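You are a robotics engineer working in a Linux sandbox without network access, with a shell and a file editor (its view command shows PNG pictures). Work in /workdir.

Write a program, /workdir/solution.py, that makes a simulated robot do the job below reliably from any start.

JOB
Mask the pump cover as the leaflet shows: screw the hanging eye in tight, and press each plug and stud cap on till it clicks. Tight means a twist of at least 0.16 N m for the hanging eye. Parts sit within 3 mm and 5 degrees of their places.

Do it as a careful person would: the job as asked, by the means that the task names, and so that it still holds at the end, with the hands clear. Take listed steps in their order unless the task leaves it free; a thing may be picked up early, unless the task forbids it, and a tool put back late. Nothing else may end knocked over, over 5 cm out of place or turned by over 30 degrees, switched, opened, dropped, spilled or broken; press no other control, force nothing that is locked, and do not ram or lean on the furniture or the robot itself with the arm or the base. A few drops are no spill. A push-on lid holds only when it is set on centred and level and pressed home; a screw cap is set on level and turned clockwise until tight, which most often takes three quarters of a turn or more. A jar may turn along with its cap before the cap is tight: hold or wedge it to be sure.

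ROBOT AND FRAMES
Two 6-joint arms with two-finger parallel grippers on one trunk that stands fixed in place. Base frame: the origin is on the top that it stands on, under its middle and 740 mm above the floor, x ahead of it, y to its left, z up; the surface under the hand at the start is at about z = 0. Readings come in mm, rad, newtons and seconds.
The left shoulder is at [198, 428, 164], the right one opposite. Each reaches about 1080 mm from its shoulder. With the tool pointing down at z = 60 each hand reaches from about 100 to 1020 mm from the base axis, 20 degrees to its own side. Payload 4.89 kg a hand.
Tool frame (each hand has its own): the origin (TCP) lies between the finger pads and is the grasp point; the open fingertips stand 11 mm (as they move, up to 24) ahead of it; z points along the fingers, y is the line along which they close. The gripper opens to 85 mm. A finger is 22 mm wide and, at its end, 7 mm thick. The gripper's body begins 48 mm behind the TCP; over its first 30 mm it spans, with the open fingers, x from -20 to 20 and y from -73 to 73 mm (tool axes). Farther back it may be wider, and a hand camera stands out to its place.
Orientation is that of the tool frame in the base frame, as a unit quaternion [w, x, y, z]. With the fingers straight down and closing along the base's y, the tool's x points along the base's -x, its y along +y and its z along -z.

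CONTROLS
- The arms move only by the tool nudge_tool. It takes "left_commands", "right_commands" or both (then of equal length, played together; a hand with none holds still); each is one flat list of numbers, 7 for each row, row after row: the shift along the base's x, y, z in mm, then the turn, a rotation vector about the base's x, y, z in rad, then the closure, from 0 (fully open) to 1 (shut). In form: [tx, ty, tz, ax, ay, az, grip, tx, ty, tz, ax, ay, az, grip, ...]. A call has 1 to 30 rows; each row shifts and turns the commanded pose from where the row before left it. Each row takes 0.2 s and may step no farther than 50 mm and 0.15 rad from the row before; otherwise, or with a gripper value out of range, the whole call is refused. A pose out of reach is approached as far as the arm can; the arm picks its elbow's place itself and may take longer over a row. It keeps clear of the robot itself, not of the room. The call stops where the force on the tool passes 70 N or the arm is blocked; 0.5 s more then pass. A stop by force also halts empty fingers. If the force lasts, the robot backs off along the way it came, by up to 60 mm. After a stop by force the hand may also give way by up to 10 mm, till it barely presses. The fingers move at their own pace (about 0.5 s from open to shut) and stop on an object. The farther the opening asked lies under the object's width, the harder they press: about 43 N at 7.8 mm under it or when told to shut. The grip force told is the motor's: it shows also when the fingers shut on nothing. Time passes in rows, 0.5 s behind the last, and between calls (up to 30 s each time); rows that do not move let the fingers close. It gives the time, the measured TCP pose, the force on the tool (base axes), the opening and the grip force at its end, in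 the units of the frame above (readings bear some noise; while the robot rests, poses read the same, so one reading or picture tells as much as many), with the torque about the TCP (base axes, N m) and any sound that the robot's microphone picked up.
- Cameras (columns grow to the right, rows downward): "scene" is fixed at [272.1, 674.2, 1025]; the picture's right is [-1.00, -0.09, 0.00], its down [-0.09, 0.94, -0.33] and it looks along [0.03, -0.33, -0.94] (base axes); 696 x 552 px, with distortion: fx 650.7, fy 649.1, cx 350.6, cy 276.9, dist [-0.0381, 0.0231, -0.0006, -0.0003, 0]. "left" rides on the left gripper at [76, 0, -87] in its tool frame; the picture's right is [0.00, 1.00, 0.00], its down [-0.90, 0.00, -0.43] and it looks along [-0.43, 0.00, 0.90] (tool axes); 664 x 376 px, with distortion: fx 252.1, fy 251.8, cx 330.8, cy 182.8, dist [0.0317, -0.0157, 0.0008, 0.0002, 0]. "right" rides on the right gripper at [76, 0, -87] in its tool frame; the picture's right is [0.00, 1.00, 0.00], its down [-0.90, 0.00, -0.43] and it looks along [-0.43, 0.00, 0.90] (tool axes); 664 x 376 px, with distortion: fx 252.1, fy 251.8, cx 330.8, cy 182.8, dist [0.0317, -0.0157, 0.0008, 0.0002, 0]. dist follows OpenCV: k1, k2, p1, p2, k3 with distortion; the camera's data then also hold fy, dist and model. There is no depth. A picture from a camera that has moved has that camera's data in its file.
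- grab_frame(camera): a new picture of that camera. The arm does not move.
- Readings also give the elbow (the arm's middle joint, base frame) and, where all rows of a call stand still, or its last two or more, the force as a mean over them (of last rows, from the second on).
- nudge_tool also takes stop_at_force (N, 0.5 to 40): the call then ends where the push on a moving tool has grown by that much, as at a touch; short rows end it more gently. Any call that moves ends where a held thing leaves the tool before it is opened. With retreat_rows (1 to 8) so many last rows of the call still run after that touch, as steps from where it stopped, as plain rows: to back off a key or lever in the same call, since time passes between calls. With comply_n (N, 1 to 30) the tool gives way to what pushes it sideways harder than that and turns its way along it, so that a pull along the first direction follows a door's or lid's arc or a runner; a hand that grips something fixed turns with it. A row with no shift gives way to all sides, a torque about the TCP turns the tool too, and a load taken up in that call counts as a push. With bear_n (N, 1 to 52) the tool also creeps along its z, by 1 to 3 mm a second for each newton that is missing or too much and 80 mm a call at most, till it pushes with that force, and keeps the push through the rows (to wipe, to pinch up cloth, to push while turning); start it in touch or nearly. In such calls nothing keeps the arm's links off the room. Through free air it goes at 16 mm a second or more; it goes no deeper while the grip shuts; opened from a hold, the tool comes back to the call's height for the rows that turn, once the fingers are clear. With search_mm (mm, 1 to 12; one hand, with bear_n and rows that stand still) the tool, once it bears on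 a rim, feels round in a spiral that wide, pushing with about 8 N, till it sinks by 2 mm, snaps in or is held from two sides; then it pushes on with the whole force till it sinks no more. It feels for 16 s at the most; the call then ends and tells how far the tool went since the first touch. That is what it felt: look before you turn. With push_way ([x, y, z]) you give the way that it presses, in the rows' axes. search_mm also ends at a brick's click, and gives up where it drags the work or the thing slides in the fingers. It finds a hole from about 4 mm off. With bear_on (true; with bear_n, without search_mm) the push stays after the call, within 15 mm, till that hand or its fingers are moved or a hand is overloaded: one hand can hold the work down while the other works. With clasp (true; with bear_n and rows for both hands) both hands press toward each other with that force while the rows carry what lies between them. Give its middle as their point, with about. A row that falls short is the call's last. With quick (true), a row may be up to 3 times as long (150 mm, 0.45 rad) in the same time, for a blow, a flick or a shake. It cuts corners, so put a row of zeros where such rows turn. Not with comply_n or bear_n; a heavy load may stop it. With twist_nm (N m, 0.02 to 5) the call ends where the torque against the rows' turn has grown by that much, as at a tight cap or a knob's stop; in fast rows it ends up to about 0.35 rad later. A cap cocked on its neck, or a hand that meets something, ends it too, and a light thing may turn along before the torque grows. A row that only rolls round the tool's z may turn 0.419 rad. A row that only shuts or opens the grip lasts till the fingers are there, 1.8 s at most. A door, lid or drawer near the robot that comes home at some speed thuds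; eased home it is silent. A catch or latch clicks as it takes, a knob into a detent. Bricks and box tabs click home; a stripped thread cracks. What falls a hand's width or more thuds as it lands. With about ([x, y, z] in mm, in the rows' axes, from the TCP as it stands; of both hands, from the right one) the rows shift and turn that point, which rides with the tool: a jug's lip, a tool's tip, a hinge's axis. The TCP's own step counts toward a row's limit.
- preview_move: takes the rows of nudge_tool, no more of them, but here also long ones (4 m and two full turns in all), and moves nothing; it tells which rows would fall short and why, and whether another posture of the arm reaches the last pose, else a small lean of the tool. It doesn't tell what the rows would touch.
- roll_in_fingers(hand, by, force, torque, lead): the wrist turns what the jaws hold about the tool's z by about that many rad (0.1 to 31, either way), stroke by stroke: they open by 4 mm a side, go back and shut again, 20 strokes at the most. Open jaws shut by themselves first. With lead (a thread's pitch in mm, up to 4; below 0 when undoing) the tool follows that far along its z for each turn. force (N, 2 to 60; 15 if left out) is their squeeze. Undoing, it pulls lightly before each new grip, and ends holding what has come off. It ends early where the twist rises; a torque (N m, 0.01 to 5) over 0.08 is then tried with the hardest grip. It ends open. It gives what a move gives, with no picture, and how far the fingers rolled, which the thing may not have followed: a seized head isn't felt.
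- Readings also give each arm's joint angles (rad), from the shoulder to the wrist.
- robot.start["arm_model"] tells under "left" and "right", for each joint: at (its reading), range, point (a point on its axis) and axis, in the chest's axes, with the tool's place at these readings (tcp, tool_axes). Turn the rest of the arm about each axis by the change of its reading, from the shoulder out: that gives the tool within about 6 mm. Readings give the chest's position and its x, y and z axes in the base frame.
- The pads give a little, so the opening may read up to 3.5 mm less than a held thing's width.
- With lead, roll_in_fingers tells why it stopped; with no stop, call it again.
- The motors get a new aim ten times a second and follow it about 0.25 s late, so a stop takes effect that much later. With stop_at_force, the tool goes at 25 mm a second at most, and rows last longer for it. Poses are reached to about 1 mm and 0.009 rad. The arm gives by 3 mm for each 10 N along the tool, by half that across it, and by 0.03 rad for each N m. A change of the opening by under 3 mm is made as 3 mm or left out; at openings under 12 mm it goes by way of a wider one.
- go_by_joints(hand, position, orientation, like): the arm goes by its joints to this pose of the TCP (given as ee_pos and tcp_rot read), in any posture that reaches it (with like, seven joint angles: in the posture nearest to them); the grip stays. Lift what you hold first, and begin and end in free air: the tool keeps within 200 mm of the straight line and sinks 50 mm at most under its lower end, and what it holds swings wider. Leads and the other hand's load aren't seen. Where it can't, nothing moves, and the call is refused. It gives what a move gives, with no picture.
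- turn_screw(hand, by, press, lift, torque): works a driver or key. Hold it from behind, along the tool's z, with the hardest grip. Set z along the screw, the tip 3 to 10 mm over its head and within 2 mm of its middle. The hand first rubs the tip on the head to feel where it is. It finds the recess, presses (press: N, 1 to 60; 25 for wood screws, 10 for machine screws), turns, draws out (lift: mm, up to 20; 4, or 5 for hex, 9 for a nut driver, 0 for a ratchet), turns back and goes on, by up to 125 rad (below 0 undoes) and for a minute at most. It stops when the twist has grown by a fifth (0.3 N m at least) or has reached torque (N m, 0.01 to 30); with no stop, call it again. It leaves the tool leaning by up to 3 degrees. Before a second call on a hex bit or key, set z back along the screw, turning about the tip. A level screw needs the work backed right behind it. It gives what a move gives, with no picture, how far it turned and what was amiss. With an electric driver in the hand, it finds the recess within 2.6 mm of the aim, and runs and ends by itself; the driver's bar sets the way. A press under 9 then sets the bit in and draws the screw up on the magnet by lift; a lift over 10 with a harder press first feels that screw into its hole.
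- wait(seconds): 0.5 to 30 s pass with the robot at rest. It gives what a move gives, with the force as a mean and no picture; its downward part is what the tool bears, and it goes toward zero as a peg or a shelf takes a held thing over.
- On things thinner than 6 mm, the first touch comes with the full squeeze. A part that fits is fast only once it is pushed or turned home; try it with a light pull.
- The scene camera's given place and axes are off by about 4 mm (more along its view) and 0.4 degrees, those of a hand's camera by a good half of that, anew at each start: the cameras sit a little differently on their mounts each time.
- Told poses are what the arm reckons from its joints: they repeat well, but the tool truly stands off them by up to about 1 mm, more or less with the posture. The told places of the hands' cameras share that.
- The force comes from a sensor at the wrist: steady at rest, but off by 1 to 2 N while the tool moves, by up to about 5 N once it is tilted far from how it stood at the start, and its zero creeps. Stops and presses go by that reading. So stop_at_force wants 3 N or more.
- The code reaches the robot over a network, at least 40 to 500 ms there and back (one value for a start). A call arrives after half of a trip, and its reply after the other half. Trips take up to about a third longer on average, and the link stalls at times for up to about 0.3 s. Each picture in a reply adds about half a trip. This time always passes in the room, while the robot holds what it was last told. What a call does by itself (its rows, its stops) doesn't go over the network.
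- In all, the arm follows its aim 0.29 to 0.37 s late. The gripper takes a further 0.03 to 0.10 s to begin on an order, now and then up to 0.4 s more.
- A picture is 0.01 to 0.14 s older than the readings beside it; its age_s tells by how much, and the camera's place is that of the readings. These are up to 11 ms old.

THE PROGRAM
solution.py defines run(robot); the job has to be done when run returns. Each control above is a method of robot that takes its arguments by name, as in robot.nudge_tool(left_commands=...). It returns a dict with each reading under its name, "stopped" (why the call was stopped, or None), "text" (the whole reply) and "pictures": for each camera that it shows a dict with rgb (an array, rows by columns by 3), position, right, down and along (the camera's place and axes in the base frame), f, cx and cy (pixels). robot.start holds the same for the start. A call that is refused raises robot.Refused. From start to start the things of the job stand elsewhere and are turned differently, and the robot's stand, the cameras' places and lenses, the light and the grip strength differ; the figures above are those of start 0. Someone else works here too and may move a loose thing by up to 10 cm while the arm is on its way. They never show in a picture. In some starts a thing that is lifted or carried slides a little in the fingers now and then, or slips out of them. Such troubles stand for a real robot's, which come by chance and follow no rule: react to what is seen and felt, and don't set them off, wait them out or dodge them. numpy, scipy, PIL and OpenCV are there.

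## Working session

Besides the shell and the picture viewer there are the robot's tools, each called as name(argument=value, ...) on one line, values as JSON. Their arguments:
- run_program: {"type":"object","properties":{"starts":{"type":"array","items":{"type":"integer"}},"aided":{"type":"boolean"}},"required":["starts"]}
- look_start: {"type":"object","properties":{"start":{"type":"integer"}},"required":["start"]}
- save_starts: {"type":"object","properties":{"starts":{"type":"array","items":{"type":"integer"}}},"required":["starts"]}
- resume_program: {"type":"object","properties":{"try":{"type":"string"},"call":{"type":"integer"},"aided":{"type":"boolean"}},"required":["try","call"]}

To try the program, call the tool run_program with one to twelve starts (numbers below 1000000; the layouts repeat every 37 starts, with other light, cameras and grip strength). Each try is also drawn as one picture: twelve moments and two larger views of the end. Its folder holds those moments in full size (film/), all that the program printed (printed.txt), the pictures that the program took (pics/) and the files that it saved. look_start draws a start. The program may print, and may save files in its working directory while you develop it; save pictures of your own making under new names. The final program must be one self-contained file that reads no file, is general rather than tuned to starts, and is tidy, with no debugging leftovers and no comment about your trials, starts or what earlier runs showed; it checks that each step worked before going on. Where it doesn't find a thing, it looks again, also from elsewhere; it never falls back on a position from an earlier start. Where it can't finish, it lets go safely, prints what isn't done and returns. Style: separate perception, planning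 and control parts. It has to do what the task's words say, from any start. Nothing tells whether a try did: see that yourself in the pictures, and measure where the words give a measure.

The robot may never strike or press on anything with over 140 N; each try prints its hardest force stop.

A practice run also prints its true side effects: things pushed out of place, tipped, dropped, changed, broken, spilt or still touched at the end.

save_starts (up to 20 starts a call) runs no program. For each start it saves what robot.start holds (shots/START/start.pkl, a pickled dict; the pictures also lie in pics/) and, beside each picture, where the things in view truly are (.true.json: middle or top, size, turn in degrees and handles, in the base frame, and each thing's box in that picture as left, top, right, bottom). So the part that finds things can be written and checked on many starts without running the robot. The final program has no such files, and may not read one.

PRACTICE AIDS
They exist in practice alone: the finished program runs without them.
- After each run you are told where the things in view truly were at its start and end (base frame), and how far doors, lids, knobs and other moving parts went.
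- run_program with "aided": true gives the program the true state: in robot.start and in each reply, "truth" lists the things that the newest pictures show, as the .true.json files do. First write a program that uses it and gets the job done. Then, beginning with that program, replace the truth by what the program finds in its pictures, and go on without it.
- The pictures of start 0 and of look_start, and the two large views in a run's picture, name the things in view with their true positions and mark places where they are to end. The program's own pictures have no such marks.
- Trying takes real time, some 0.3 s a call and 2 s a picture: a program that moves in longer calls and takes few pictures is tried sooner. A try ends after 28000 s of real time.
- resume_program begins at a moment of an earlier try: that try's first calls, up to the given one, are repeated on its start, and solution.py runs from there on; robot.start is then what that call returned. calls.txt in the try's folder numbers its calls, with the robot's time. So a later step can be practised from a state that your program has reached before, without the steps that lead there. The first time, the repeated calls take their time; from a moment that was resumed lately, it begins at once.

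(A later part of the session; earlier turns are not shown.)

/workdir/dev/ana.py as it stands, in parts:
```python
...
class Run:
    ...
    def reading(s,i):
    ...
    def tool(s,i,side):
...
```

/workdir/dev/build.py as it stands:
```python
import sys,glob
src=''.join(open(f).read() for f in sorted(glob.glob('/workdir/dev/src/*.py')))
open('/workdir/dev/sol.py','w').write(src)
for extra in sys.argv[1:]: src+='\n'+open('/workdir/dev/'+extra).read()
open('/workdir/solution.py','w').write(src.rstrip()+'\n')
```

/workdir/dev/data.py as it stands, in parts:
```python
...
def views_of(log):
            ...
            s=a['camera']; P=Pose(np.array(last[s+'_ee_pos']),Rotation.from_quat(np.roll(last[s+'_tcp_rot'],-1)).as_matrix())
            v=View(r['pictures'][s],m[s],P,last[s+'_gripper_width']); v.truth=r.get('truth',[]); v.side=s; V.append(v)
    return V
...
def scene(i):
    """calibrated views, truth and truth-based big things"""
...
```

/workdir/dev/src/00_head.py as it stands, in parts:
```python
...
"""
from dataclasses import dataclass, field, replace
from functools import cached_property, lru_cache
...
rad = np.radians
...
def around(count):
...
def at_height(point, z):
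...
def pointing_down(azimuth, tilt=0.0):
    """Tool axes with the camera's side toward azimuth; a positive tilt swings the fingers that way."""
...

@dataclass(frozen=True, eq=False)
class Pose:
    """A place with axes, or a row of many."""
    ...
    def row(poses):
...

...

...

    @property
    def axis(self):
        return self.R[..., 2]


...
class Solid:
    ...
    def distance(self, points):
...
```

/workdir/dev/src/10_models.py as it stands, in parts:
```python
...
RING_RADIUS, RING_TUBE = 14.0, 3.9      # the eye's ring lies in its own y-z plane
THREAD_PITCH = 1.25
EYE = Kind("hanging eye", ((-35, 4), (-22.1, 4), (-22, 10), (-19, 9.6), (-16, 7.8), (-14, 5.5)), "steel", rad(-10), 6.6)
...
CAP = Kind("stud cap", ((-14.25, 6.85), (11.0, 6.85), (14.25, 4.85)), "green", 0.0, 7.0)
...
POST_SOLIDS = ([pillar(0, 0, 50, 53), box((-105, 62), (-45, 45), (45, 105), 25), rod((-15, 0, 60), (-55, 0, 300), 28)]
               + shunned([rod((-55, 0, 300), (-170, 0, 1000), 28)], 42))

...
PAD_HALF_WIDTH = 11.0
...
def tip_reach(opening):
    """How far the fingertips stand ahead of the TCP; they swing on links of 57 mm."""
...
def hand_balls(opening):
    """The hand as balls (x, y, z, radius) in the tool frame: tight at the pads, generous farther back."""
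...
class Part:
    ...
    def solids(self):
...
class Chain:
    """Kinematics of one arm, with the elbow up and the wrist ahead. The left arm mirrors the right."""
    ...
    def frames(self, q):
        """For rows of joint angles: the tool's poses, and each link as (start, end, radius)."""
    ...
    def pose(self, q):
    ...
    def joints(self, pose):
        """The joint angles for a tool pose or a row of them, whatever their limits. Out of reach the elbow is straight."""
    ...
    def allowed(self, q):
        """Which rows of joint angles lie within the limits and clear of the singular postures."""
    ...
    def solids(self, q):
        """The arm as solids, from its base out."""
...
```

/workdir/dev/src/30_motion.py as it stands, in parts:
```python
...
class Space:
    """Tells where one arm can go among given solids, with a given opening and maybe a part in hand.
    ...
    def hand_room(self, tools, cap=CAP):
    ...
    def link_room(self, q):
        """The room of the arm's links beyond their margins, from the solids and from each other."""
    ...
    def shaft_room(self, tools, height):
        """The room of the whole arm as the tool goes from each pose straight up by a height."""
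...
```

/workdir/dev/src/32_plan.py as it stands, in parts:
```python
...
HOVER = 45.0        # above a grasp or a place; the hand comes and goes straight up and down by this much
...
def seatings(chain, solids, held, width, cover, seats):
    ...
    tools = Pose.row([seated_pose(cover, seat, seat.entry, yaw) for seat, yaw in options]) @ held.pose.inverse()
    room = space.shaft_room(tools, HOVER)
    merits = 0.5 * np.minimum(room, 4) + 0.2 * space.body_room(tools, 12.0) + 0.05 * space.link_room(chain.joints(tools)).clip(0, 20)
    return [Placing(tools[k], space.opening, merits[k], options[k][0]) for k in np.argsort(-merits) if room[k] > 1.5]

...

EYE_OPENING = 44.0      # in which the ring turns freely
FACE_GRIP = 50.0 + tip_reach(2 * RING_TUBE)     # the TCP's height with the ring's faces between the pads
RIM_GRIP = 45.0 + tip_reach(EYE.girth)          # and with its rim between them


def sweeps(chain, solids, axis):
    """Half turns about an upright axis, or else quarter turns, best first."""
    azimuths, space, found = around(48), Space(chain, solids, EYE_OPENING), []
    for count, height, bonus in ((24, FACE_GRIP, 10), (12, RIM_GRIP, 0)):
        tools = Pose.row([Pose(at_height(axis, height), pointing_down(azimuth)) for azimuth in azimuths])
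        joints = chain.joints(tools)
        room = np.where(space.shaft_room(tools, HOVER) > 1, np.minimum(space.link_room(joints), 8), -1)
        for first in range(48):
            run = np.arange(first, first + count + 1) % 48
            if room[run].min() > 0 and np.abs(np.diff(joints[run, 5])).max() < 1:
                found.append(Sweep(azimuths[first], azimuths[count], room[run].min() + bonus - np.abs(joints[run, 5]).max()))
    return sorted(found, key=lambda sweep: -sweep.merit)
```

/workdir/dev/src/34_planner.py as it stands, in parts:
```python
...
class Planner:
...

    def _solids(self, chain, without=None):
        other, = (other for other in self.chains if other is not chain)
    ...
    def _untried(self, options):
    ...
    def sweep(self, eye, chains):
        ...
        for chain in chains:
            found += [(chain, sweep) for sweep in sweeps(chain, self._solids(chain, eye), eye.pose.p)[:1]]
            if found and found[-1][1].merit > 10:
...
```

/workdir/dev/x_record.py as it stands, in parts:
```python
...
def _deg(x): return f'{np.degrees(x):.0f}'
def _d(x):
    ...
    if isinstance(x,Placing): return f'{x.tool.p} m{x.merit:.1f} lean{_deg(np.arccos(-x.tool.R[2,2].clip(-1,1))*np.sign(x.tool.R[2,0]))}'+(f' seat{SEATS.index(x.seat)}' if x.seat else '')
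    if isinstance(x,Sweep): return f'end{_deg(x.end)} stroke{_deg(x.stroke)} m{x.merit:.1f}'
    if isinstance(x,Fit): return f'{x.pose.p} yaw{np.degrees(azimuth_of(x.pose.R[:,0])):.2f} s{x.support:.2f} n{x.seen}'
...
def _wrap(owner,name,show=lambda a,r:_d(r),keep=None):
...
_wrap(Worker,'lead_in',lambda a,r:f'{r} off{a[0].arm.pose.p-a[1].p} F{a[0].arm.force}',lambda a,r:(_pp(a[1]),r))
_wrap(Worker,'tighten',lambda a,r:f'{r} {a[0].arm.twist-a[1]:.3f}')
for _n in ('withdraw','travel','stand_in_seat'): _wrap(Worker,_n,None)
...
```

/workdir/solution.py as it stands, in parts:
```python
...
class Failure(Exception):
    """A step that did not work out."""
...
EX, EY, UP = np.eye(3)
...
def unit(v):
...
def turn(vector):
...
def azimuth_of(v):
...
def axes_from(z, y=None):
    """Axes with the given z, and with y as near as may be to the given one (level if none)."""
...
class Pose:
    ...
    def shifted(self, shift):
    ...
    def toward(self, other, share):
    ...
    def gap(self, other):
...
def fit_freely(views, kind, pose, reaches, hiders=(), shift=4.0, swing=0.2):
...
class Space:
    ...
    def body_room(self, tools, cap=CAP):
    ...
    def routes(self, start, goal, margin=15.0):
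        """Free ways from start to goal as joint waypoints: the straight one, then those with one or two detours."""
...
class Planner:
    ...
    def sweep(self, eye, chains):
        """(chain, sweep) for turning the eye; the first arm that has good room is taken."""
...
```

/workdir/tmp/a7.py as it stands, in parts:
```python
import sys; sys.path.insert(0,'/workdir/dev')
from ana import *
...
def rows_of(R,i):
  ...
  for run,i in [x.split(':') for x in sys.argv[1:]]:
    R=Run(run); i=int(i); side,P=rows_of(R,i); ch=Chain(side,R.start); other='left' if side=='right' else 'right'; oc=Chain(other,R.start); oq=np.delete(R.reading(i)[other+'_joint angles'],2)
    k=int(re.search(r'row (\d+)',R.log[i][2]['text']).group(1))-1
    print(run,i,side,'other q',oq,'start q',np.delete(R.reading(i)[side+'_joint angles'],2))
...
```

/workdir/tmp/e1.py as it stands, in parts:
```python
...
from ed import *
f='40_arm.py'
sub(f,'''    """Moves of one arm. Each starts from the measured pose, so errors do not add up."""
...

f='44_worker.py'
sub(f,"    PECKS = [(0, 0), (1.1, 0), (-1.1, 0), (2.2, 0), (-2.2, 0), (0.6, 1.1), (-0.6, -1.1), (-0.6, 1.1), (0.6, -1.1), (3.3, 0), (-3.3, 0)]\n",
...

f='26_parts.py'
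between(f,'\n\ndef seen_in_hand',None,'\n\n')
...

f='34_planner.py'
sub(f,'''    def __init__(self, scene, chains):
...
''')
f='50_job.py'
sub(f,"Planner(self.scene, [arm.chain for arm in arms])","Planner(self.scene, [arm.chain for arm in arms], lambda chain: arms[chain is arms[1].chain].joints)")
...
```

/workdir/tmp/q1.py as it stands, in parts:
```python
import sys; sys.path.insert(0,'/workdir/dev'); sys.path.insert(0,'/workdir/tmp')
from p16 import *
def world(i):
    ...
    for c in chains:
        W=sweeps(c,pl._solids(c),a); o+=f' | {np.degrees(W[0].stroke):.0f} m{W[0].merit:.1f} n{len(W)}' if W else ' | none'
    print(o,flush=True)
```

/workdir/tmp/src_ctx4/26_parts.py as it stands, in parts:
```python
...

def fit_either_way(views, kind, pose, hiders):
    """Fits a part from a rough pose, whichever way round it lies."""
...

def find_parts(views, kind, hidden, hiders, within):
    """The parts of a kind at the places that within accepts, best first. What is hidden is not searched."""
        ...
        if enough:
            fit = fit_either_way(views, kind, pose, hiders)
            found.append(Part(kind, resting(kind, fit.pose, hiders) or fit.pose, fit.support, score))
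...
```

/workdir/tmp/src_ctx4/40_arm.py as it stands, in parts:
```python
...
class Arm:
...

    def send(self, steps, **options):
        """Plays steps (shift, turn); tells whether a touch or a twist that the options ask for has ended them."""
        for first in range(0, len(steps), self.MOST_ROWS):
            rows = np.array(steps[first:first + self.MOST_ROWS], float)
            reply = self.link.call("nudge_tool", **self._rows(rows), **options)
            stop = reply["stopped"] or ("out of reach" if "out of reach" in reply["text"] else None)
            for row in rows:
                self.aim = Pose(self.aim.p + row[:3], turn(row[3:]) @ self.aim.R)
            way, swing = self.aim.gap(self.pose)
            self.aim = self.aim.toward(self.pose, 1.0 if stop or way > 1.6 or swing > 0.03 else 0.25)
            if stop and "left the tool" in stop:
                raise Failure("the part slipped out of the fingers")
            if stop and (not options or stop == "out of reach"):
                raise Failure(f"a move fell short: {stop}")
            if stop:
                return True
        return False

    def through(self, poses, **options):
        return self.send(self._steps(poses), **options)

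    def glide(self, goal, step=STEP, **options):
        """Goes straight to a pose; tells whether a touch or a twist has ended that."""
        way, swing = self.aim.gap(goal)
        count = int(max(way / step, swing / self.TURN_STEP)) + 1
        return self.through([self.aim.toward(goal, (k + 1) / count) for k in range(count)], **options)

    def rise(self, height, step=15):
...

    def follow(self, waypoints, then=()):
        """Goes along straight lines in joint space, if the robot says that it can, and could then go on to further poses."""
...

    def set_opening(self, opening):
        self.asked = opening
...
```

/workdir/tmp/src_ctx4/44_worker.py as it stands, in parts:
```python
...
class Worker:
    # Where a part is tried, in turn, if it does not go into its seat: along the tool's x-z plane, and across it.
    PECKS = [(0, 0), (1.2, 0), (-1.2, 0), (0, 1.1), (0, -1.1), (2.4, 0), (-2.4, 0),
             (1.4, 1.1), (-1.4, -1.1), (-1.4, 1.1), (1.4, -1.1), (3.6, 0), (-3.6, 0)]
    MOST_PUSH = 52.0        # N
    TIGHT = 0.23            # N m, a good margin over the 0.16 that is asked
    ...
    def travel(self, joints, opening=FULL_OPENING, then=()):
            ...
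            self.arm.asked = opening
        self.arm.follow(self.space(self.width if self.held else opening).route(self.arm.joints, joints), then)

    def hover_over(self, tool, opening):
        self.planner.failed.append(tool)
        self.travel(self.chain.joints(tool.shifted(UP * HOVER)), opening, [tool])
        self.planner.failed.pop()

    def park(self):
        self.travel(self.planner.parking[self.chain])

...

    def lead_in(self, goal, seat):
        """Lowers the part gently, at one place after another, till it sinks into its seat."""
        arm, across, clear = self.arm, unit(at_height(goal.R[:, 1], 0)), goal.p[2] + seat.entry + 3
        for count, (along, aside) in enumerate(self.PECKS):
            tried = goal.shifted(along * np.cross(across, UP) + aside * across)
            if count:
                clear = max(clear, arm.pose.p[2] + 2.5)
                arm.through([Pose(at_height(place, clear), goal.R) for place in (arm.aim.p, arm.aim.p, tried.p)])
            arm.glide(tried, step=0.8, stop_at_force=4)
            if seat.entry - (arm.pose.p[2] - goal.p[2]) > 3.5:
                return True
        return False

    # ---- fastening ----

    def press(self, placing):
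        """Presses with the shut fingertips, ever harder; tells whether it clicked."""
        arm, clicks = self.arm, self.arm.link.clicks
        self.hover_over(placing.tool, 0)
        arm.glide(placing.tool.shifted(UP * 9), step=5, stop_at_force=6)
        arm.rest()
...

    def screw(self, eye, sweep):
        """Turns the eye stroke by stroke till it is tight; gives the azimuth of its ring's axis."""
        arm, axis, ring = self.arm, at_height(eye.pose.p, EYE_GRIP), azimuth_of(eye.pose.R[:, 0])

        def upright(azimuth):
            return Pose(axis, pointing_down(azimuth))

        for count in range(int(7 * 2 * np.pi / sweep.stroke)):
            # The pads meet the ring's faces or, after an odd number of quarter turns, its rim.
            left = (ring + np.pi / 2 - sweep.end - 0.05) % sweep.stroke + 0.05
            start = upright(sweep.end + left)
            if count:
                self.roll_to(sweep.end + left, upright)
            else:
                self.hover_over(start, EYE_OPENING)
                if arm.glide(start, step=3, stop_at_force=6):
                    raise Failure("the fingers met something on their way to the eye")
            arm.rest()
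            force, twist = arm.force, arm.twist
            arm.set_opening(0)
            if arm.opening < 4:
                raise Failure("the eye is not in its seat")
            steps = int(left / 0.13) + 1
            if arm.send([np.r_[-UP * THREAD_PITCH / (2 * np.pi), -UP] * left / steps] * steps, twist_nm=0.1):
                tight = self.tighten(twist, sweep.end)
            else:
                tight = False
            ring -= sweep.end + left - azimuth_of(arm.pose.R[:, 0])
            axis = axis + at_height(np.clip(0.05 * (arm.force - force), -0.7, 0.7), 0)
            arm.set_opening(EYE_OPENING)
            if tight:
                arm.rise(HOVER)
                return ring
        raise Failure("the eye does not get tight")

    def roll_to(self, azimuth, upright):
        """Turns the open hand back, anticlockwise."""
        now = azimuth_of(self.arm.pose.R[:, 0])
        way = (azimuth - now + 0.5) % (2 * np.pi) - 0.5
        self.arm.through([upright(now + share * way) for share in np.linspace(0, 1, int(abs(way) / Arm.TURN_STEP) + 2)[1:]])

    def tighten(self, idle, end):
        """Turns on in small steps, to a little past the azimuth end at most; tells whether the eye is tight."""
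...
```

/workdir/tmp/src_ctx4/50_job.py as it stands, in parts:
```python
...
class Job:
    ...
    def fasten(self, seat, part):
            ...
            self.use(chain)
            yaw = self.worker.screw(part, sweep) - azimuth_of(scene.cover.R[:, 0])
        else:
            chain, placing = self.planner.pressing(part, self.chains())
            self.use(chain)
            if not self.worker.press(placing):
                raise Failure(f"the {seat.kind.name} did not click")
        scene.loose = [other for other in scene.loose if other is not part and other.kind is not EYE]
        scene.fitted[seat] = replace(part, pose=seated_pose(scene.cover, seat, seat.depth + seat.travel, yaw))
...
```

```bash
cd /workdir && export OMP_NUM_THREADS=1; cat > tmp/q3.py <<'EOF'
import sys; sys.path.insert(0,'/workdir/dev'); sys.path.insert(0,'/workdir/tmp')
from a7 import *
def report(R,i,side,P,tag):
    ch=Chain(side,R.start); other='left' if side=='right' else 'right'; oc=Chain(other,R.start); oq=np.delete(R.reading(i)[other+'_joint angles'],2)
    q=ch.joints(P); tools,links=ch.frames(q); hb=hand_balls(round(R.reading(i)[side+'_gripper_width'])); pts=P(hb[:,:3]); res=[]
    for name,S in [(f'o{k}',s) for k,s in enumerate(oc.solids(oq))]+[(f'p{k}',s) for k,s in enumerate(POST_SOLIDS)]:
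        d=S.distance(pts)-hb[:,3]; res.append((d.min(),f'{name}-hand{hb[d.argmin()].round().astype(int).tolist()}'))
        for k,(a,b,r) in enumerate(links):
            if k>=2: res.append((S.distance(np.linspace(a[0],b[0],20)).min()-r,f'{name}-L{k}'))
    res.sort(); print(tag,P.p,' '.join(f'{n}:{d:.0f}' for d,n in res[:3]))
for x in ['023_0:229','023_0:242','023_11:72','023_17:283','023_17:348']:
    run,i=x.split(':'); R=Run(run); i=int(i); side,P=rows_of(R,i); k=int(re.search(r'row (\d+)',R.log[i][2]['text']).group(1))-1
    for j in (k-1,k): report(R,i,side,P[j],f'{x} row{j+1} {"ok " if j<k else "BAD"}')
R=Run('023_14')
for i in (95,98,100,203,208): report(R,i,'left',R.tool(i,'left'),f'14 {i} done')
EOF
python3 tmp/q3.py
```

```text
023_0:229 row24 ok  [198.54 420.16  84.72] o0-hand[5, -60, -34, 13]:18 o2-hand[84, 0, -98, 26]:19 o1-hand[84, 0, -98, 26]:26
023_0:229 row25 BAD [187.7  418.47  72.97] o0-hand[5, -60, -34, 13]:4 o2-hand[5, -60, -34, 13]:10 o1-hand[5, -60, -34, 13]:14
023_0:242 row24 ok  [201.34 419.27  81.71] o0-hand[11, -50, 11, 0]:22 o2-hand[84, 0, -98, 26]:24 o1-hand[11, -50, 11, 0]:32
023_0:242 row25 BAD [189.57 415.48  71.45] o0-hand[11, -50, 11, 0]:9 o1-hand[11, -50, 11, 0]:19 o2-hand[84, 0, -98, 26]:19
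023_11:72 row15 ok  [-30.28 119.17 569.41] p3-L7:32 p3-L8:36 p3-hand[0, 0, -240, 45]:37
023_11:72 row16 BAD [-69.85 133.2  584.55] p3-L7:23 p3-L8:29 p3-hand[-44, -8, -109, 18]:31
023_17:283 row19 ok  [ 192.15 -339.72   75.79] o0-hand[-7, -62, -51, 14]:9 o2-hand[-7, -62, -51, 14]:19 o1-hand[-7, -62, -51, 14]:19
023_17:283 row20 BAD [ 174.02 -328.26   71.52] o0-hand[-5, -60, -34, 13]:8 o2-hand[-7, -62, -51, 14]:16 o1-hand[-5, -60, -34, 13]:18
023_17:348 row27 ok  [ 195.03 -331.16   72.05] o0-hand[-7, 66, -83, 14]:11 o2-hand[-7, 66, -83, 14]:17 o1-hand[-7, 66, -83, 14]:20
023_17:348 row28 BAD [ 183.57 -333.88   72.21] o0-hand[7, 64, -67, 14]:1 o2-hand[7, 66, -83, 14]:9 o1-hand[7, 66, -83, 14]:10
14 95 done [ 179.3 -347.2   74.5] o2-hand[-44, 8, -109, 18]:11 o0-hand[-44, -8, -92, 18]:13 o1-hand[-44, -8, -109, 18]:15
14 98 done [ 179.9 -347.7   75. ] o2-hand[-7, 59, -71, 14]:15 o0-hand[-44, 8, -92, 18]:16 o1-hand[-44, 8, -109, 18]:19
14 100 done [ 178.8 -347.5   73.7] o0-hand[-7, -60, -73, 14]:2 o2-hand[-7, -60, -73, 14]:12 o1-hand[-7, -60, -73, 14]:12
14 203 done [ 181.  -347.9   68.5] o0-hand[-7, -60, -73, 14]:8 o2-hand[-44, -8, -109, 18]:17 o1-hand[-7, -60, -73, 14]:18
14 208 done [ 179.9 -348.    68.3] o0-hand[-44, -8, -92, 18]:10 o2-hand[-44, -8, -109, 18]:11 o1-hand[-44, -8, -109, 18]:16
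```

```bash
cd /workdir && export OMP_NUM_THREADS=1; for m in 0 4 7 10; do sed -i -E "s/return shunned\(rods \+ moved\(hand, tools\[0\]\), [0-9]+\)/return shunned(rods + moved(hand, tools[0]), $m)/" dev/src/10_models.py; python3 dev/build.py x_record.py; python3 tmp/q1.py 14 16 11 3; done
```

```text
14: d141 | none | none
16: d331 | 180 m16.4 n54 | none
11: d214 | none | 180 m16.4 n56
3: d222 | 90 m3.6 n9 | 180 m16.4 n56
14: d141 | none | none
16: d331 | 180 m16.4 n54 | none
11: d214 | none | 180 m16.4 n56
3: d222 | 90 m3.6 n9 | 180 m16.4 n56
14: d141 | none | none
16: d331 | 180 m16.4 n54 | none
11: d214 | none | 180 m16.4 n56
3: d222 | 90 m3.6 n9 | 180 m16.4 n56
14: d141 | none | none
16: d331 | 180 m16.4 n54 | none
11: d214 | none | 180 m16.4 n56
3: d222 | 90 m3.6 n9 | 180 m16.4 n56
```

```bash
cd /workdir && export OMP_NUM_THREADS=1; sed -i -E "s/return shunned\(rods \+ moved\(hand, tools\[0\]\), [0-9]+\)/return shunned(rods + moved(hand, tools[0]), 6)/" dev/src/10_models.py; python3 dev/build.py x_record.py; cat > tmp/q2.py <<'EOF'
import sys; sys.path.insert(0,'/workdir/dev'); sys.path.insert(0,'/workdir/tmp')
from q1 import *
for i in map(int,sys.argv[1:]):
    sc,pl,chains=world(i); sc.loose=[p for p in sc.loose if p.kind is not EYE]; a=sc.cover(np.array([0,52,0.]))
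    print(i,a,[c.shoulder for c in chains])
    for c in chains:
        so=pl._solids(c); sp=Space(c,so,EYE_OPENING); print(c.side)
        for h in (FACE_GRIP,RIM_GRIP):
            tools=Pose.row([Pose(at_height(a,h),pointing_down(az)) for az in around(48)]); q=c.joints(tools)
            al=c.allowed(q); lr=sp.link_room(q); hr=sp.hand_room(tools); sh=sp.shaft_room(tools,HOVER)
            print(f'{h:.0f}',''.join('L' if not x else 'l' if y<=0 else 'h' if z<=1 else 's' if s<=1 else '#' for x,y,z,s in zip(al,lr,hr,sh)),lr[:14].round(),hr[:14].round())
        r=[Space(c,[s],44).link_room(q[:1])[0] for s in so]; k=int(np.argmin(r)); print(k,len(so),r[k],so[k].pose.p,so[k].half,so[k].radius)
EOF
python3 tmp/q2.py 14 16
```

```text
14 [ 180.05 -346.85    0.06] [array([  59.9, -420. ,  164. ]), array([ 59.9, 420. , 164. ])]
right
74 LLLLLLLLLLLLLLLLLLLLLLLLLLLLLLLLLLLLLLLLLLLLLLLL [-100. -100. -100. -100. -100. -100. -100. -100. -100. -100. -100. -100. -100. -100.] [12. 16. 19. 22. 25. 25. 25. 22. 19. 16. 12.  9.  7.  5.]
68 LLLLLLLLLLLLLLLLLLLLLLLLLLLLLLLLLLLLLLLLLLLLLLLL [-100. -100. -100. -100. -100. -100. -100. -100. -100. -100. -100. -100. -100. -100.] [12. 15. 19. 19. 19. 19. 19. 19. 19. 16. 12.  9.  6.  5.]
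0 54 -100.0 [  0.   0. -50.] (np.float64(3000.0), np.float64(3000.0), np.float64(50.0)) 0.0
left
74 llllllllllllllllllllllllllllllllllllllLLllllllll [-1. -1. -1. -1. -1. -1. -1. -1. -1. -1. -1. -1. -1. -1.] [ 9.  9.  8.  7.  6.  6.  7.  6.  6.  7.  8.  3. -3. -7.]
68 llllllllllllllllllllllllllllllllllllllLLllllllll [-2. -2. -2. -2. -2. -2. -2. -2. -2. -2. -2. -2. -2. -2.] [ 7.  5.  4.  4.  4.  4.  4.  5.  6.  7.  8.  3. -3. -7.]
5 54 -1.888733165447519 [-112.5    0.   650. ] (0, 0, np.float64(354.69176759547156)) 28
16 [318.9  214.49  -0.04] [array([ 59.8, 420. , 164.1]), array([  59.8, -420. ,  164.1])]
left
74 #############################################LLL [40. 40. 40. 40. 40. 40. 40. 40. 40. 40. 40. 40. 40. 40.] [ 8.  6.  5.  5.  5.  6.  6.  5.  5.  5.  6.  8. 11. 14.]
68 #############################################LLL [40. 40. 40. 40. 40. 40. 40. 40. 40. 40. 40. 40. 40. 40.] [ 7.  5.  4.  4.  3.  3.  3.  3.  4.  4.  6.  8. 11. 14.]
0 54 40.0 [  0.   0. -50.] (np.float64(3000.0), np.float64(3000.0), np.float64(50.0)) 0.0
right
74 lllllllLLlllllllllllllllllllllllllllllllllllllll [  -9.   -9.   -9.   -9.   -9.   -9.   -9. -100. -100.   -9.   -9.   -9.   -9.   -9.] [ 8.  6.  5.  5.  5.  6.  6.  5.  5.  5.  6.  8. 11. 14.]
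68 lllllllLLlllllllllllllllllllllllllllllllllllllll [ -16.  -16.  -16.  -16.  -16.  -16.  -16. -100. -100.  -16.  -16.  -16.  -16.  -16.] [ 7.  5.  4.  4.  3.  3.  3.  3.  4.  4.  6.  8. 11. 14.]
26 54 -15.506054601064406 [516.75 218.54 132.5 ] (1, 210.0, np.float64(148.4764291057675)) 6
```

```bash
cd /workdir && export OMP_NUM_THREADS=1; python3 - <<'EOF'
import sys; sys.path.insert(0,'tmp')
from ed import *
sub('10_models.py','28)], 42))','28)], 33))')
between('40_arm.py','    def send(self','    def glide(','''    def send(self, steps, **options):
        """Plays steps (shift, turn); tells whether a touch or a twist that the options ask for has ended them."""
        for first in range(0, len(steps), self.MOST_ROWS):
            rows = np.array(steps[first:first + self.MOST_ROWS], float)
            reply = self.link.call("nudge_tool", **self._rows(rows), **options)
            stop = reply["stopped"] or ("out of reach" if "out of reach" in reply["text"] else None)
            for row in rows:
                self.aim = Pose(self.aim.p + row[:3], turn(row[3:]) @ self.aim.R)
            if stop or "bear_n" in options:
                self.aim = self.pose
            if stop and "left the tool" in stop:
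                raise Failure("the part slipped out of the fingers")
            if stop and (not options or stop == "out of reach"):
                raise Failure(f"a move fell short: {stop}")
            if stop:
                return True
        return False

    def through(self, poses, **options):
        """Goes through poses; tells whether a touch has ended that. Only in free air do the readings correct the aim."""
        touched = self.send(self._steps(poses), **options)
        if not options:
            way, swing = self.aim.gap(self.pose)
            self.aim = self.aim.toward(self.pose, 1.0 if way > 1.6 or swing > 0.03 else 0.25)
        return touched

''')
between('40_arm.py','    def follow(self','    def set_opening','''    def path(self, waypoints):
        """Poses, a row apart, along straight lines in joint space."""
        poses = []
        for a, b in zip(waypoints, waypoints[1:]):
            tools = self.chain.frames(np.linspace(a, b, 200))[0]
            swings = Rotation.from_matrix(tools.R[1:] @ np.swapaxes(tools.R[:-1], 1, 2)).magnitude()
            effort = np.cumsum(np.maximum.reduce([norm(np.diff(tools.p, axis=0), axis=1) / self.STEP, swings / self.TURN_STEP,
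                                                  np.full(199, np.abs(b - a).max() / 199 / 0.2)]) + 1e-9)
            count = int(effort[-1]) + 1
            shares = np.interp(np.arange(1, count + 1) / count * effort[-1], effort, np.arange(1, 200) / 199)
            poses += [self.chain.pose(a + share * (b - a)) for share in shares]
        return poses

    def can_follow(self, path, then=()):
        """Whether the robot says that it can go along a path, and then on to further poses."""
        samples = [path[k] for k in np.unique(np.linspace(0, len(path) - 1, self.MOST_ROWS - len(then)).round().astype(int))]
        return "every row is in reach" in self.link.ask("preview_move", **self._rows(self._steps(samples + list(then))))["text"]

    def feel_for_hole(self, width):
        """Bears down lightly and circles, till what the fingers hold sinks in."""
        self.send([np.zeros(6)], bear_n=5, search_mm=width, push_way=[0, 0, -1])

''')
between('44_worker.py','    # Where a part is tried','    MOST_PUSH','')
sub('44_worker.py','''        self.arm.follow(self.space(self.width if self.held else opening).route(self.arm.joints, joints), then)
''','''        for waypoints in islice(self.space(self.width if self.held else opening).routes(self.arm.joints, joints), 5):
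            path = self.arm.path(waypoints)
            if self.arm.can_follow(path, then):
                self.arm.through(path)
                return
        raise Failure("no free way for the arm")
''')
between('44_worker.py','    def lead_in(','    # ---- fastening','''    def lead_in(self, goal, seat):
        """Lowers the part gently into its seat, and feels for that if the part meets the rim; tells whether it is in."""
        arm, along = self.arm, unit(np.cross(goal.R[:, 1], UP))

        def entered():
            return seat.entry - (arm.pose.p[2] - goal.p[2]) > 3.5

        for shift in (0, 4, -4):
            tried = goal.shifted(shift * along)
            if shift:
                clear = max(goal.p[2] + seat.entry + 5, arm.pose.p[2] + 4)
                arm.through([Pose(at_height(place, clear), goal.R) for place in (arm.aim.p, arm.aim.p, tried.p)])
            arm.glide(tried, step=0.8, stop_at_force=4)
            if not entered():
                arm.feel_for_hole(4)
            if entered():
                return True
        return False

''')
between('44_worker.py','    def screw(','    def tighten(','''    def screw(self, eye, sweep):
        """Turns the eye stroke by stroke till it is tight; gives the azimuth of its ring's axis."""
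        arm, axis, ring = self.arm, eye.pose.p, azimuth_of(eye.pose.R[:, 0])
        for count in range(int(7 * 2 * np.pi / sweep.stroke)):
            left = (ring + np.pi / 2 - sweep.end - 0.05) % sweep.stroke + 0.05
            by_rim = abs(np.cos(sweep.end + left - ring)) > 0.7     # as it is after an odd number of quarter turns
            start = Pose(at_height(axis, RIM_GRIP if by_rim else FACE_GRIP), pointing_down(sweep.end + left))
            if count:
                self.roll_back(start)
            else:
                self.hover_over(start, EYE_OPENING)
                if arm.glide(start, step=3, stop_at_force=6):
                    self.planner.failed.append(start)
                    raise Failure("the fingers met something on their way to the eye")
            arm.rest()
            force, twist = arm.force, arm.twist
            arm.set_opening(0)
            if arm.opening < 4:
                raise Failure("the eye is not in its seat")
            steps = int(left / Arm.TURN_STEP) + 1
            snug = arm.send([np.r_[-UP * THREAD_PITCH / (2 * np.pi), -UP] * left / steps] * steps, twist_nm=0.1)
            tight = (snug or arm.twist - twist > 0.1) and self.tighten(twist, sweep.end)
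            ring -= sweep.end + left - azimuth_of(arm.pose.R[:, 0])
            axis = axis + np.clip(0.05 * (arm.force - force), -0.7, 0.7)
            arm.set_opening(EYE_OPENING)
            if tight:
                arm.rise(HOVER)
                return ring
        raise Failure("the eye does not get tight")

    def roll_back(self, goal):
        """Turns the open, upright hand anticlockwise to a pose."""
        aim = self.arm.aim
        now = azimuth_of(aim.R[:, 0])
        way = (azimuth_of(goal.R[:, 0]) - now + 0.5) % (2 * np.pi) - 0.5
        shares = np.linspace(0, 1, int(abs(way) / Arm.TURN_STEP) + 2)[1:]
        self.arm.through([Pose(aim.p + share * (goal.p - aim.p), pointing_down(now + share * way)) for share in shares])

''')
sub('50_job.py','''            if not self.worker.press(placing):
''','''            if not self.worker.press(placing):
                self.planner.failed.append(placing.tool)
''')
between('26_parts.py','def fit_either_way(','def find_parts(','''def fit_any_way(views, kind, pose, hiders):
    """Fits a part from a rough pose, either end first; if that fits badly, then also from the ways it may rest there."""
    def best_from(starts):
        fits = [fit_freely(views, kind, start, (3.5, 3, 2, 1.5), hiders) for start in starts]
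        return max(fits, key=lambda fit: fit.support + (1.5 * seam_depth(views, fit.pose) if kind is CAP else 0))

    fit = best_from([pose] if kind is EYE else [pose, end_for_end(pose)])
    if kind is not EYE and fit.support < 0.6:
        ways = [UP, -UP] + [sloped(azimuth, kind.rest_slope) for azimuth in around(8)]
        fit = best_from([fit.pose] + [Pose(fit.pose.p, axes_from(way)) for way in ways])
    return fit


''')
sub('26_parts.py','fit = fit_either_way(','fit = fit_any_way(')
sub('32_plan.py','''    room = space.shaft_room(tools, HOVER)
    merits = 0.5 * np.minimum(room, 4) + 0.2 * space.body_room(tools, 12.0) + 0.05 * space.link_room(chain.joints(tools)).clip(0, 20)
''','''    room, sunk = space.shaft_room(tools, HOVER), tools.shifted(np.outer([seat.entry - seat.depth for seat, _ in options], UP))
    merits = (0.5 * np.minimum(room, 4) + 0.2 * space.body_room(tools, 12.0) + 0.3 * space.hand_room(sunk, 4.0).clip(-3, 4) - 1.2
              + 0.05 * space.link_room(chain.joints(tools)).clip(0, 20))
''')
EOF
python3 dev/build.py x_record.py; python3 tmp/q1.py 14 16 11 3 9; grep -n "EYE_GRIP\|\.follow\|\.route(" solution.py
```

```text
14: d141 | none | 90 m5.1 n1
16: d331 | 180 m16.4 n54 | none
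11: d214 | none | 180 m16.4 n56
3: d222 | 90 m3.6 n9 | 180 m16.4 n56
9: d259 | 180 m16.4 n56 | 180 m16.4 n56
```

```bash
cd /workdir && export OMP_NUM_THREADS=1; python3 - <<'EOF'
import sys; sys.path.insert(0,'tmp')
from ed import *
between('32_plan.py','@dataclass(frozen=True, eq=False)\nclass Sweep',None,'''EYE_OPENING = 44.0      # in which the ring turns freely


def turning_pose(axis, azimuth, tilt, by_rim):
    """The tool pose that has the standing eye between the pads: by its ring's rim, or by its faces above the collar."""
    axes = pointing_down(azimuth, tilt)
    if by_rim:
        height, reach = 54.0, tip_reach(EYE.girth) - 9
    else:
        height, reach = 50 + 4 * np.cos(tilt) + PAD_HALF_WIDTH * abs(np.sin(tilt)), tip_reach(2 * RING_TUBE) - 4
    return Pose(at_height(axis, height) - axes[:, 2] * reach, axes)


@dataclass(frozen=True, eq=False)
class Sweep:
    """The clockwise strokes of a hand on the eye: each is made at a tilt, and ends with the tool at a pose."""
    tool: Pose
    tilt: float
    stroke: float
    merit: float

    @property
    def end(self):
        return azimuth_of(self.tool.R[:, 0])


def sweeps(chain, solids, axis):
    """Half turns about an upright axis, or else quarter turns, best first; the hand leans only where it must."""
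    azimuths, space, found = around(48), Space(chain, solids, EYE_OPENING), []
    for tilt, (count, bonus) in product(rad([0, 15, -15, 30, -30, 42, -42]), ((24, 10), (12, 0))):
        tools = Pose.row([turning_pose(axis, azimuth, tilt, count < 24) for azimuth in azimuths])
        joints = chain.joints(tools)
        room = np.minimum(space.shaft_room(tools, HOVER) + 3, np.minimum(space.body_room(tools), space.link_room(joints))).clip(0, 8)
        for first in range(48):
            run = np.arange(first, first + count + 1) % 48
            if room[run].min() > 4 and np.abs(np.diff(joints[run], axis=0)).max() < 0.5:
                merit = room[run].min() + bonus - 6 * abs(tilt) - np.abs(joints[run, 5]).max()
                found.append(Sweep(tools[first], tilt, azimuths[count], merit))
    return sorted(found, key=lambda sweep: -sweep.merit)


''')
sub('34_planner.py','sweeps(chain, self._solids(chain, eye), eye.pose.p)[:1]','self._untried(sweeps(chain, self._solids(chain, eye), eye.pose.p))[:1]')
between('40_arm.py','    @property\n    def twist(','    @property\n    def opening','''    def twist_about(self, axis):
        """The torque on the tool about the upright line through a point, in N m."""
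        return float(self._read("moment")[2] + np.cross(self.pose.p - axis, self.force)[2] / 1000)

''')
sub('40_arm.py','''    def path(self''','''    def swing(self, axis, angle, shift, **options):
        """Turns about the upright line through a point, and shifts evenly meanwhile; tells whether a twist has ended that."""
        shares = np.linspace(0, 1, int(abs(angle) / self.TURN_STEP) + 2)[1:]
        poses = [Pose(axis + share * shift, turn(UP * share * angle)) @ self.aim.shifted(-axis) for share in shares]
        return self.send(self._steps(poses), **options)

    def path(self''')
between('44_worker.py','    def screw(',None,'''    def screw(self, eye, sweep):
        """Turns the eye stroke by stroke till it is tight; gives the azimuth of its ring's axis."""
        arm, axis, ring = self.arm, eye.pose.p, azimuth_of(eye.pose.R[:, 0])
        for count in range(int(7 * 2 * np.pi / sweep.stroke)):
            start = sweep.end + (ring + np.pi / 2 - sweep.end - 0.05) % sweep.stroke + 0.05
            tool = turning_pose(axis, start, sweep.tilt, by_rim=abs(np.cos(start - ring)) > 0.7)
            if count:
                back = (start - azimuth_of(arm.aim.R[:, 0]) + 0.5) % (2 * np.pi) - 0.5
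                arm.swing(axis, back, tool.p - axis - turn(UP * back) @ (arm.aim.p - axis))
                arm.through([tool])
            else:
                self.hover_over(tool, EYE_OPENING)
                if arm.glide(tool, step=3, stop_at_force=6):
                    raise Failure("the fingers met something on their way to the eye")
            tight = self.stroke(axis, start - sweep.end, sweep.end)
            ring += azimuth_of(arm.pose.R[:, 0]) - start
            pull = arm.force
            arm.set_opening(EYE_OPENING)
            axis = axis + np.clip(0.05 * (pull - arm.force), -0.7, 0.7)
            if tight:
                arm.rise(HOVER)
                return ring
        raise Failure("the eye does not get tight")

    def stroke(self, axis, angle, end):
        """Grips the eye and turns it clockwise to the azimuth end, in small steps once it resists; tells whether it is tight."""
        arm = self.arm
        arm.rest()
        idle = arm.twist_about(axis)
        arm.set_opening(0)
        if arm.opening < 4:
            raise Failure("the eye is not in its seat")
        snug = arm.swing(axis, -angle, -UP * THREAD_PITCH * angle / (2 * np.pi), twist_nm=0.1)
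        while snug or arm.twist_about(axis) - idle > 0.1:
            arm.rest()
            lack = self.TIGHT - (arm.twist_about(axis) - idle)
            if lack <= 0 or np.sin(azimuth_of(arm.pose.R[:, 0]) - end) < -0.1:
                return lack <= 0
            arm.swing(axis, -np.clip(0.7 * lack, 0.02, 0.1), np.zeros(3))
        return False


''')
sub('50_job.py','''            yaw = self.worker.screw(part, sweep) - azimuth_of(scene.cover.R[:, 0])
''','''            with self.planner.trying(sweep.tool):
                yaw = self.worker.screw(part, sweep) - azimuth_of(scene.cover.R[:, 0])
''')
sub('50_job.py','''            if not self.worker.press(placing):
                self.planner.failed.append(placing.tool)
                raise Failure(f"the {seat.kind.name} did not click")
''','''            with self.planner.trying(placing.tool):
                if not self.worker.press(placing):
                    raise Failure(f"the {seat.kind.name} did not click")
''')
sub('34_planner.py','''    def _solids(self''','''    @contextmanager
    def trying(self, tool):
        """Keeps a tool pose out of later plans if what is done with it fails."""
        try:
            yield
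        except Failure:
            self.failed.append(tool)
            raise

    def _solids(self''')
sub('00_head.py','from dataclasses','from contextlib import contextmanager\nfrom dataclasses')
between('44_worker.py','        self.planner.failed.append(tool)\n        self.travel(','\n    def park','''        with self.planner.trying(tool):
            self.travel(self.chain.joints(tool.shifted(UP * HOVER)), opening, [tool])
''')
s=open('dev/x_record.py').read()
s=s.replace("_wrap(Worker,'tighten',lambda a,r:f'{r} {a[0].arm.twist-a[1]:.3f}')","_wrap(Worker,'stroke',lambda a,r:f'{r} {a[0].arm.twist_about(a[1]):.2f} F{a[0].arm.force} w{a[0].arm.opening}')\n_wrap(Arm,'feel_for_hole',lambda a,r:f'{a[0].pose.p} '+str(a[0].link.reading['stopped'])[:70])")
s=s.replace("f'end{_deg(x.end)} stroke","f'tilt{_deg(x.tilt)} end{_deg(x.end)} stroke")
open('dev/x_record.py','w').write(s)
EOF
python3 dev/build.py x_record.py; sed -i "s/o+=f' | {np.degrees(W\[0\].stroke):.0f} m/o+=f' | t{np.degrees(W[0].tilt):.0f} {np.degrees(W[0].stroke):.0f} m/" tmp/q1.py; time bash tmp/par.sh tmp/q1.py | awk '{printf "%s%s", $0, (NR%2?"     ":"\n")}'
```

```text
0: d306 | t0 180 m16.1 n152 | t0 180 m16.1 n129     1: d350 | t0 180 m16.1 n227 | t0 180 m16.1 n210
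2: d372 | t0 180 m16.1 n224 | t0 180 m16.2 n211     3: d222 | t15 90 m5.0 n31 | t0 180 m16.1 n171
4: d311 | t0 180 m16.0 n174 | t0 180 m16.1 n118     5: d385 | t0 180 m16.1 n215 | t0 180 m16.1 n212
6: d304 | t0 180 m16.1 n150 | t0 180 m16.1 n189     7: d307 | t0 180 m16.1 n151 | t0 180 m16.1 n189
8: d357 | t0 180 m16.1 n223 | t0 180 m16.1 n137     9: d259 | t0 180 m16.1 n119 | t0 180 m16.1 n110
10: d356 | t0 180 m16.1 n196 | t0 180 m16.1 n196     11: d214 | t15 90 m1.8 n5 | t0 180 m16.1 n162
12: d356 | t0 180 m16.1 n201 | t0 180 m16.1 n208     13: d307 | t0 180 m16.1 n152 | t0 180 m16.1 n135
14: d141 | none | t-15 90 m4.4 n21     15: d312 | t0 180 m16.1 n180 | t0 180 m16.1 n132
16: d331 | t0 180 m16.1 n155 | t30 180 m12.1 n48     17: d368 | t0 180 m16.1 n230 | t0 180 m16.1 n213
18: d313 | t0 180 m16.1 n174 | t0 180 m16.1 n116     19: d298 | t0 180 m16.1 n153 | t0 180 m16.1 n217
20: d378 | t0 180 m16.1 n197 | t0 180 m16.1 n107     21: d347 | t0 180 m16.1 n211 | t0 180 m16.1 n186
22: d369 | t0 180 m16.1 n200 | t0 180 m16.1 n212     23: d343 | t0 180 m16.1 n205 | t0 180 m16.1 n147
24: d269 | t0 180 m16.1 n117 | t0 180 m16.1 n147     25: d323 | t0 180 m16.1 n203 | t0 180 m16.1 n207
26: d382 | t0 180 m16.1 n197 | t0 180 m16.1 n180     27: d351 | t0 180 m16.1 n223 | t0 180 m16.1 n155
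28: d297 | t0 180 m16.1 n139 | t0 180 m16.1 n213     29: d357 | t0 180 m16.1 n201 | t0 180 m16.1 n207
30: d266 | t0 180 m16.1 n107 | t0 180 m16.1 n177     32: d352 | t0 180 m16.1 n213 | t0 180 m16.1 n206
33: d356 | t0 180 m16.1 n201 | t0 180 m16.1 n197     34: d357 | t0 180 m16.1 n212 | t0 180 m16.1 n136
35: d309 | t0 180 m16.1 n176 | t0 180 m16.1 n195     36: d360 | t0 180 m16.1 n226 | t0 180 m16.1 n233
real	0m27.399s
user	0m50.222s
sys	0m2.109s
```

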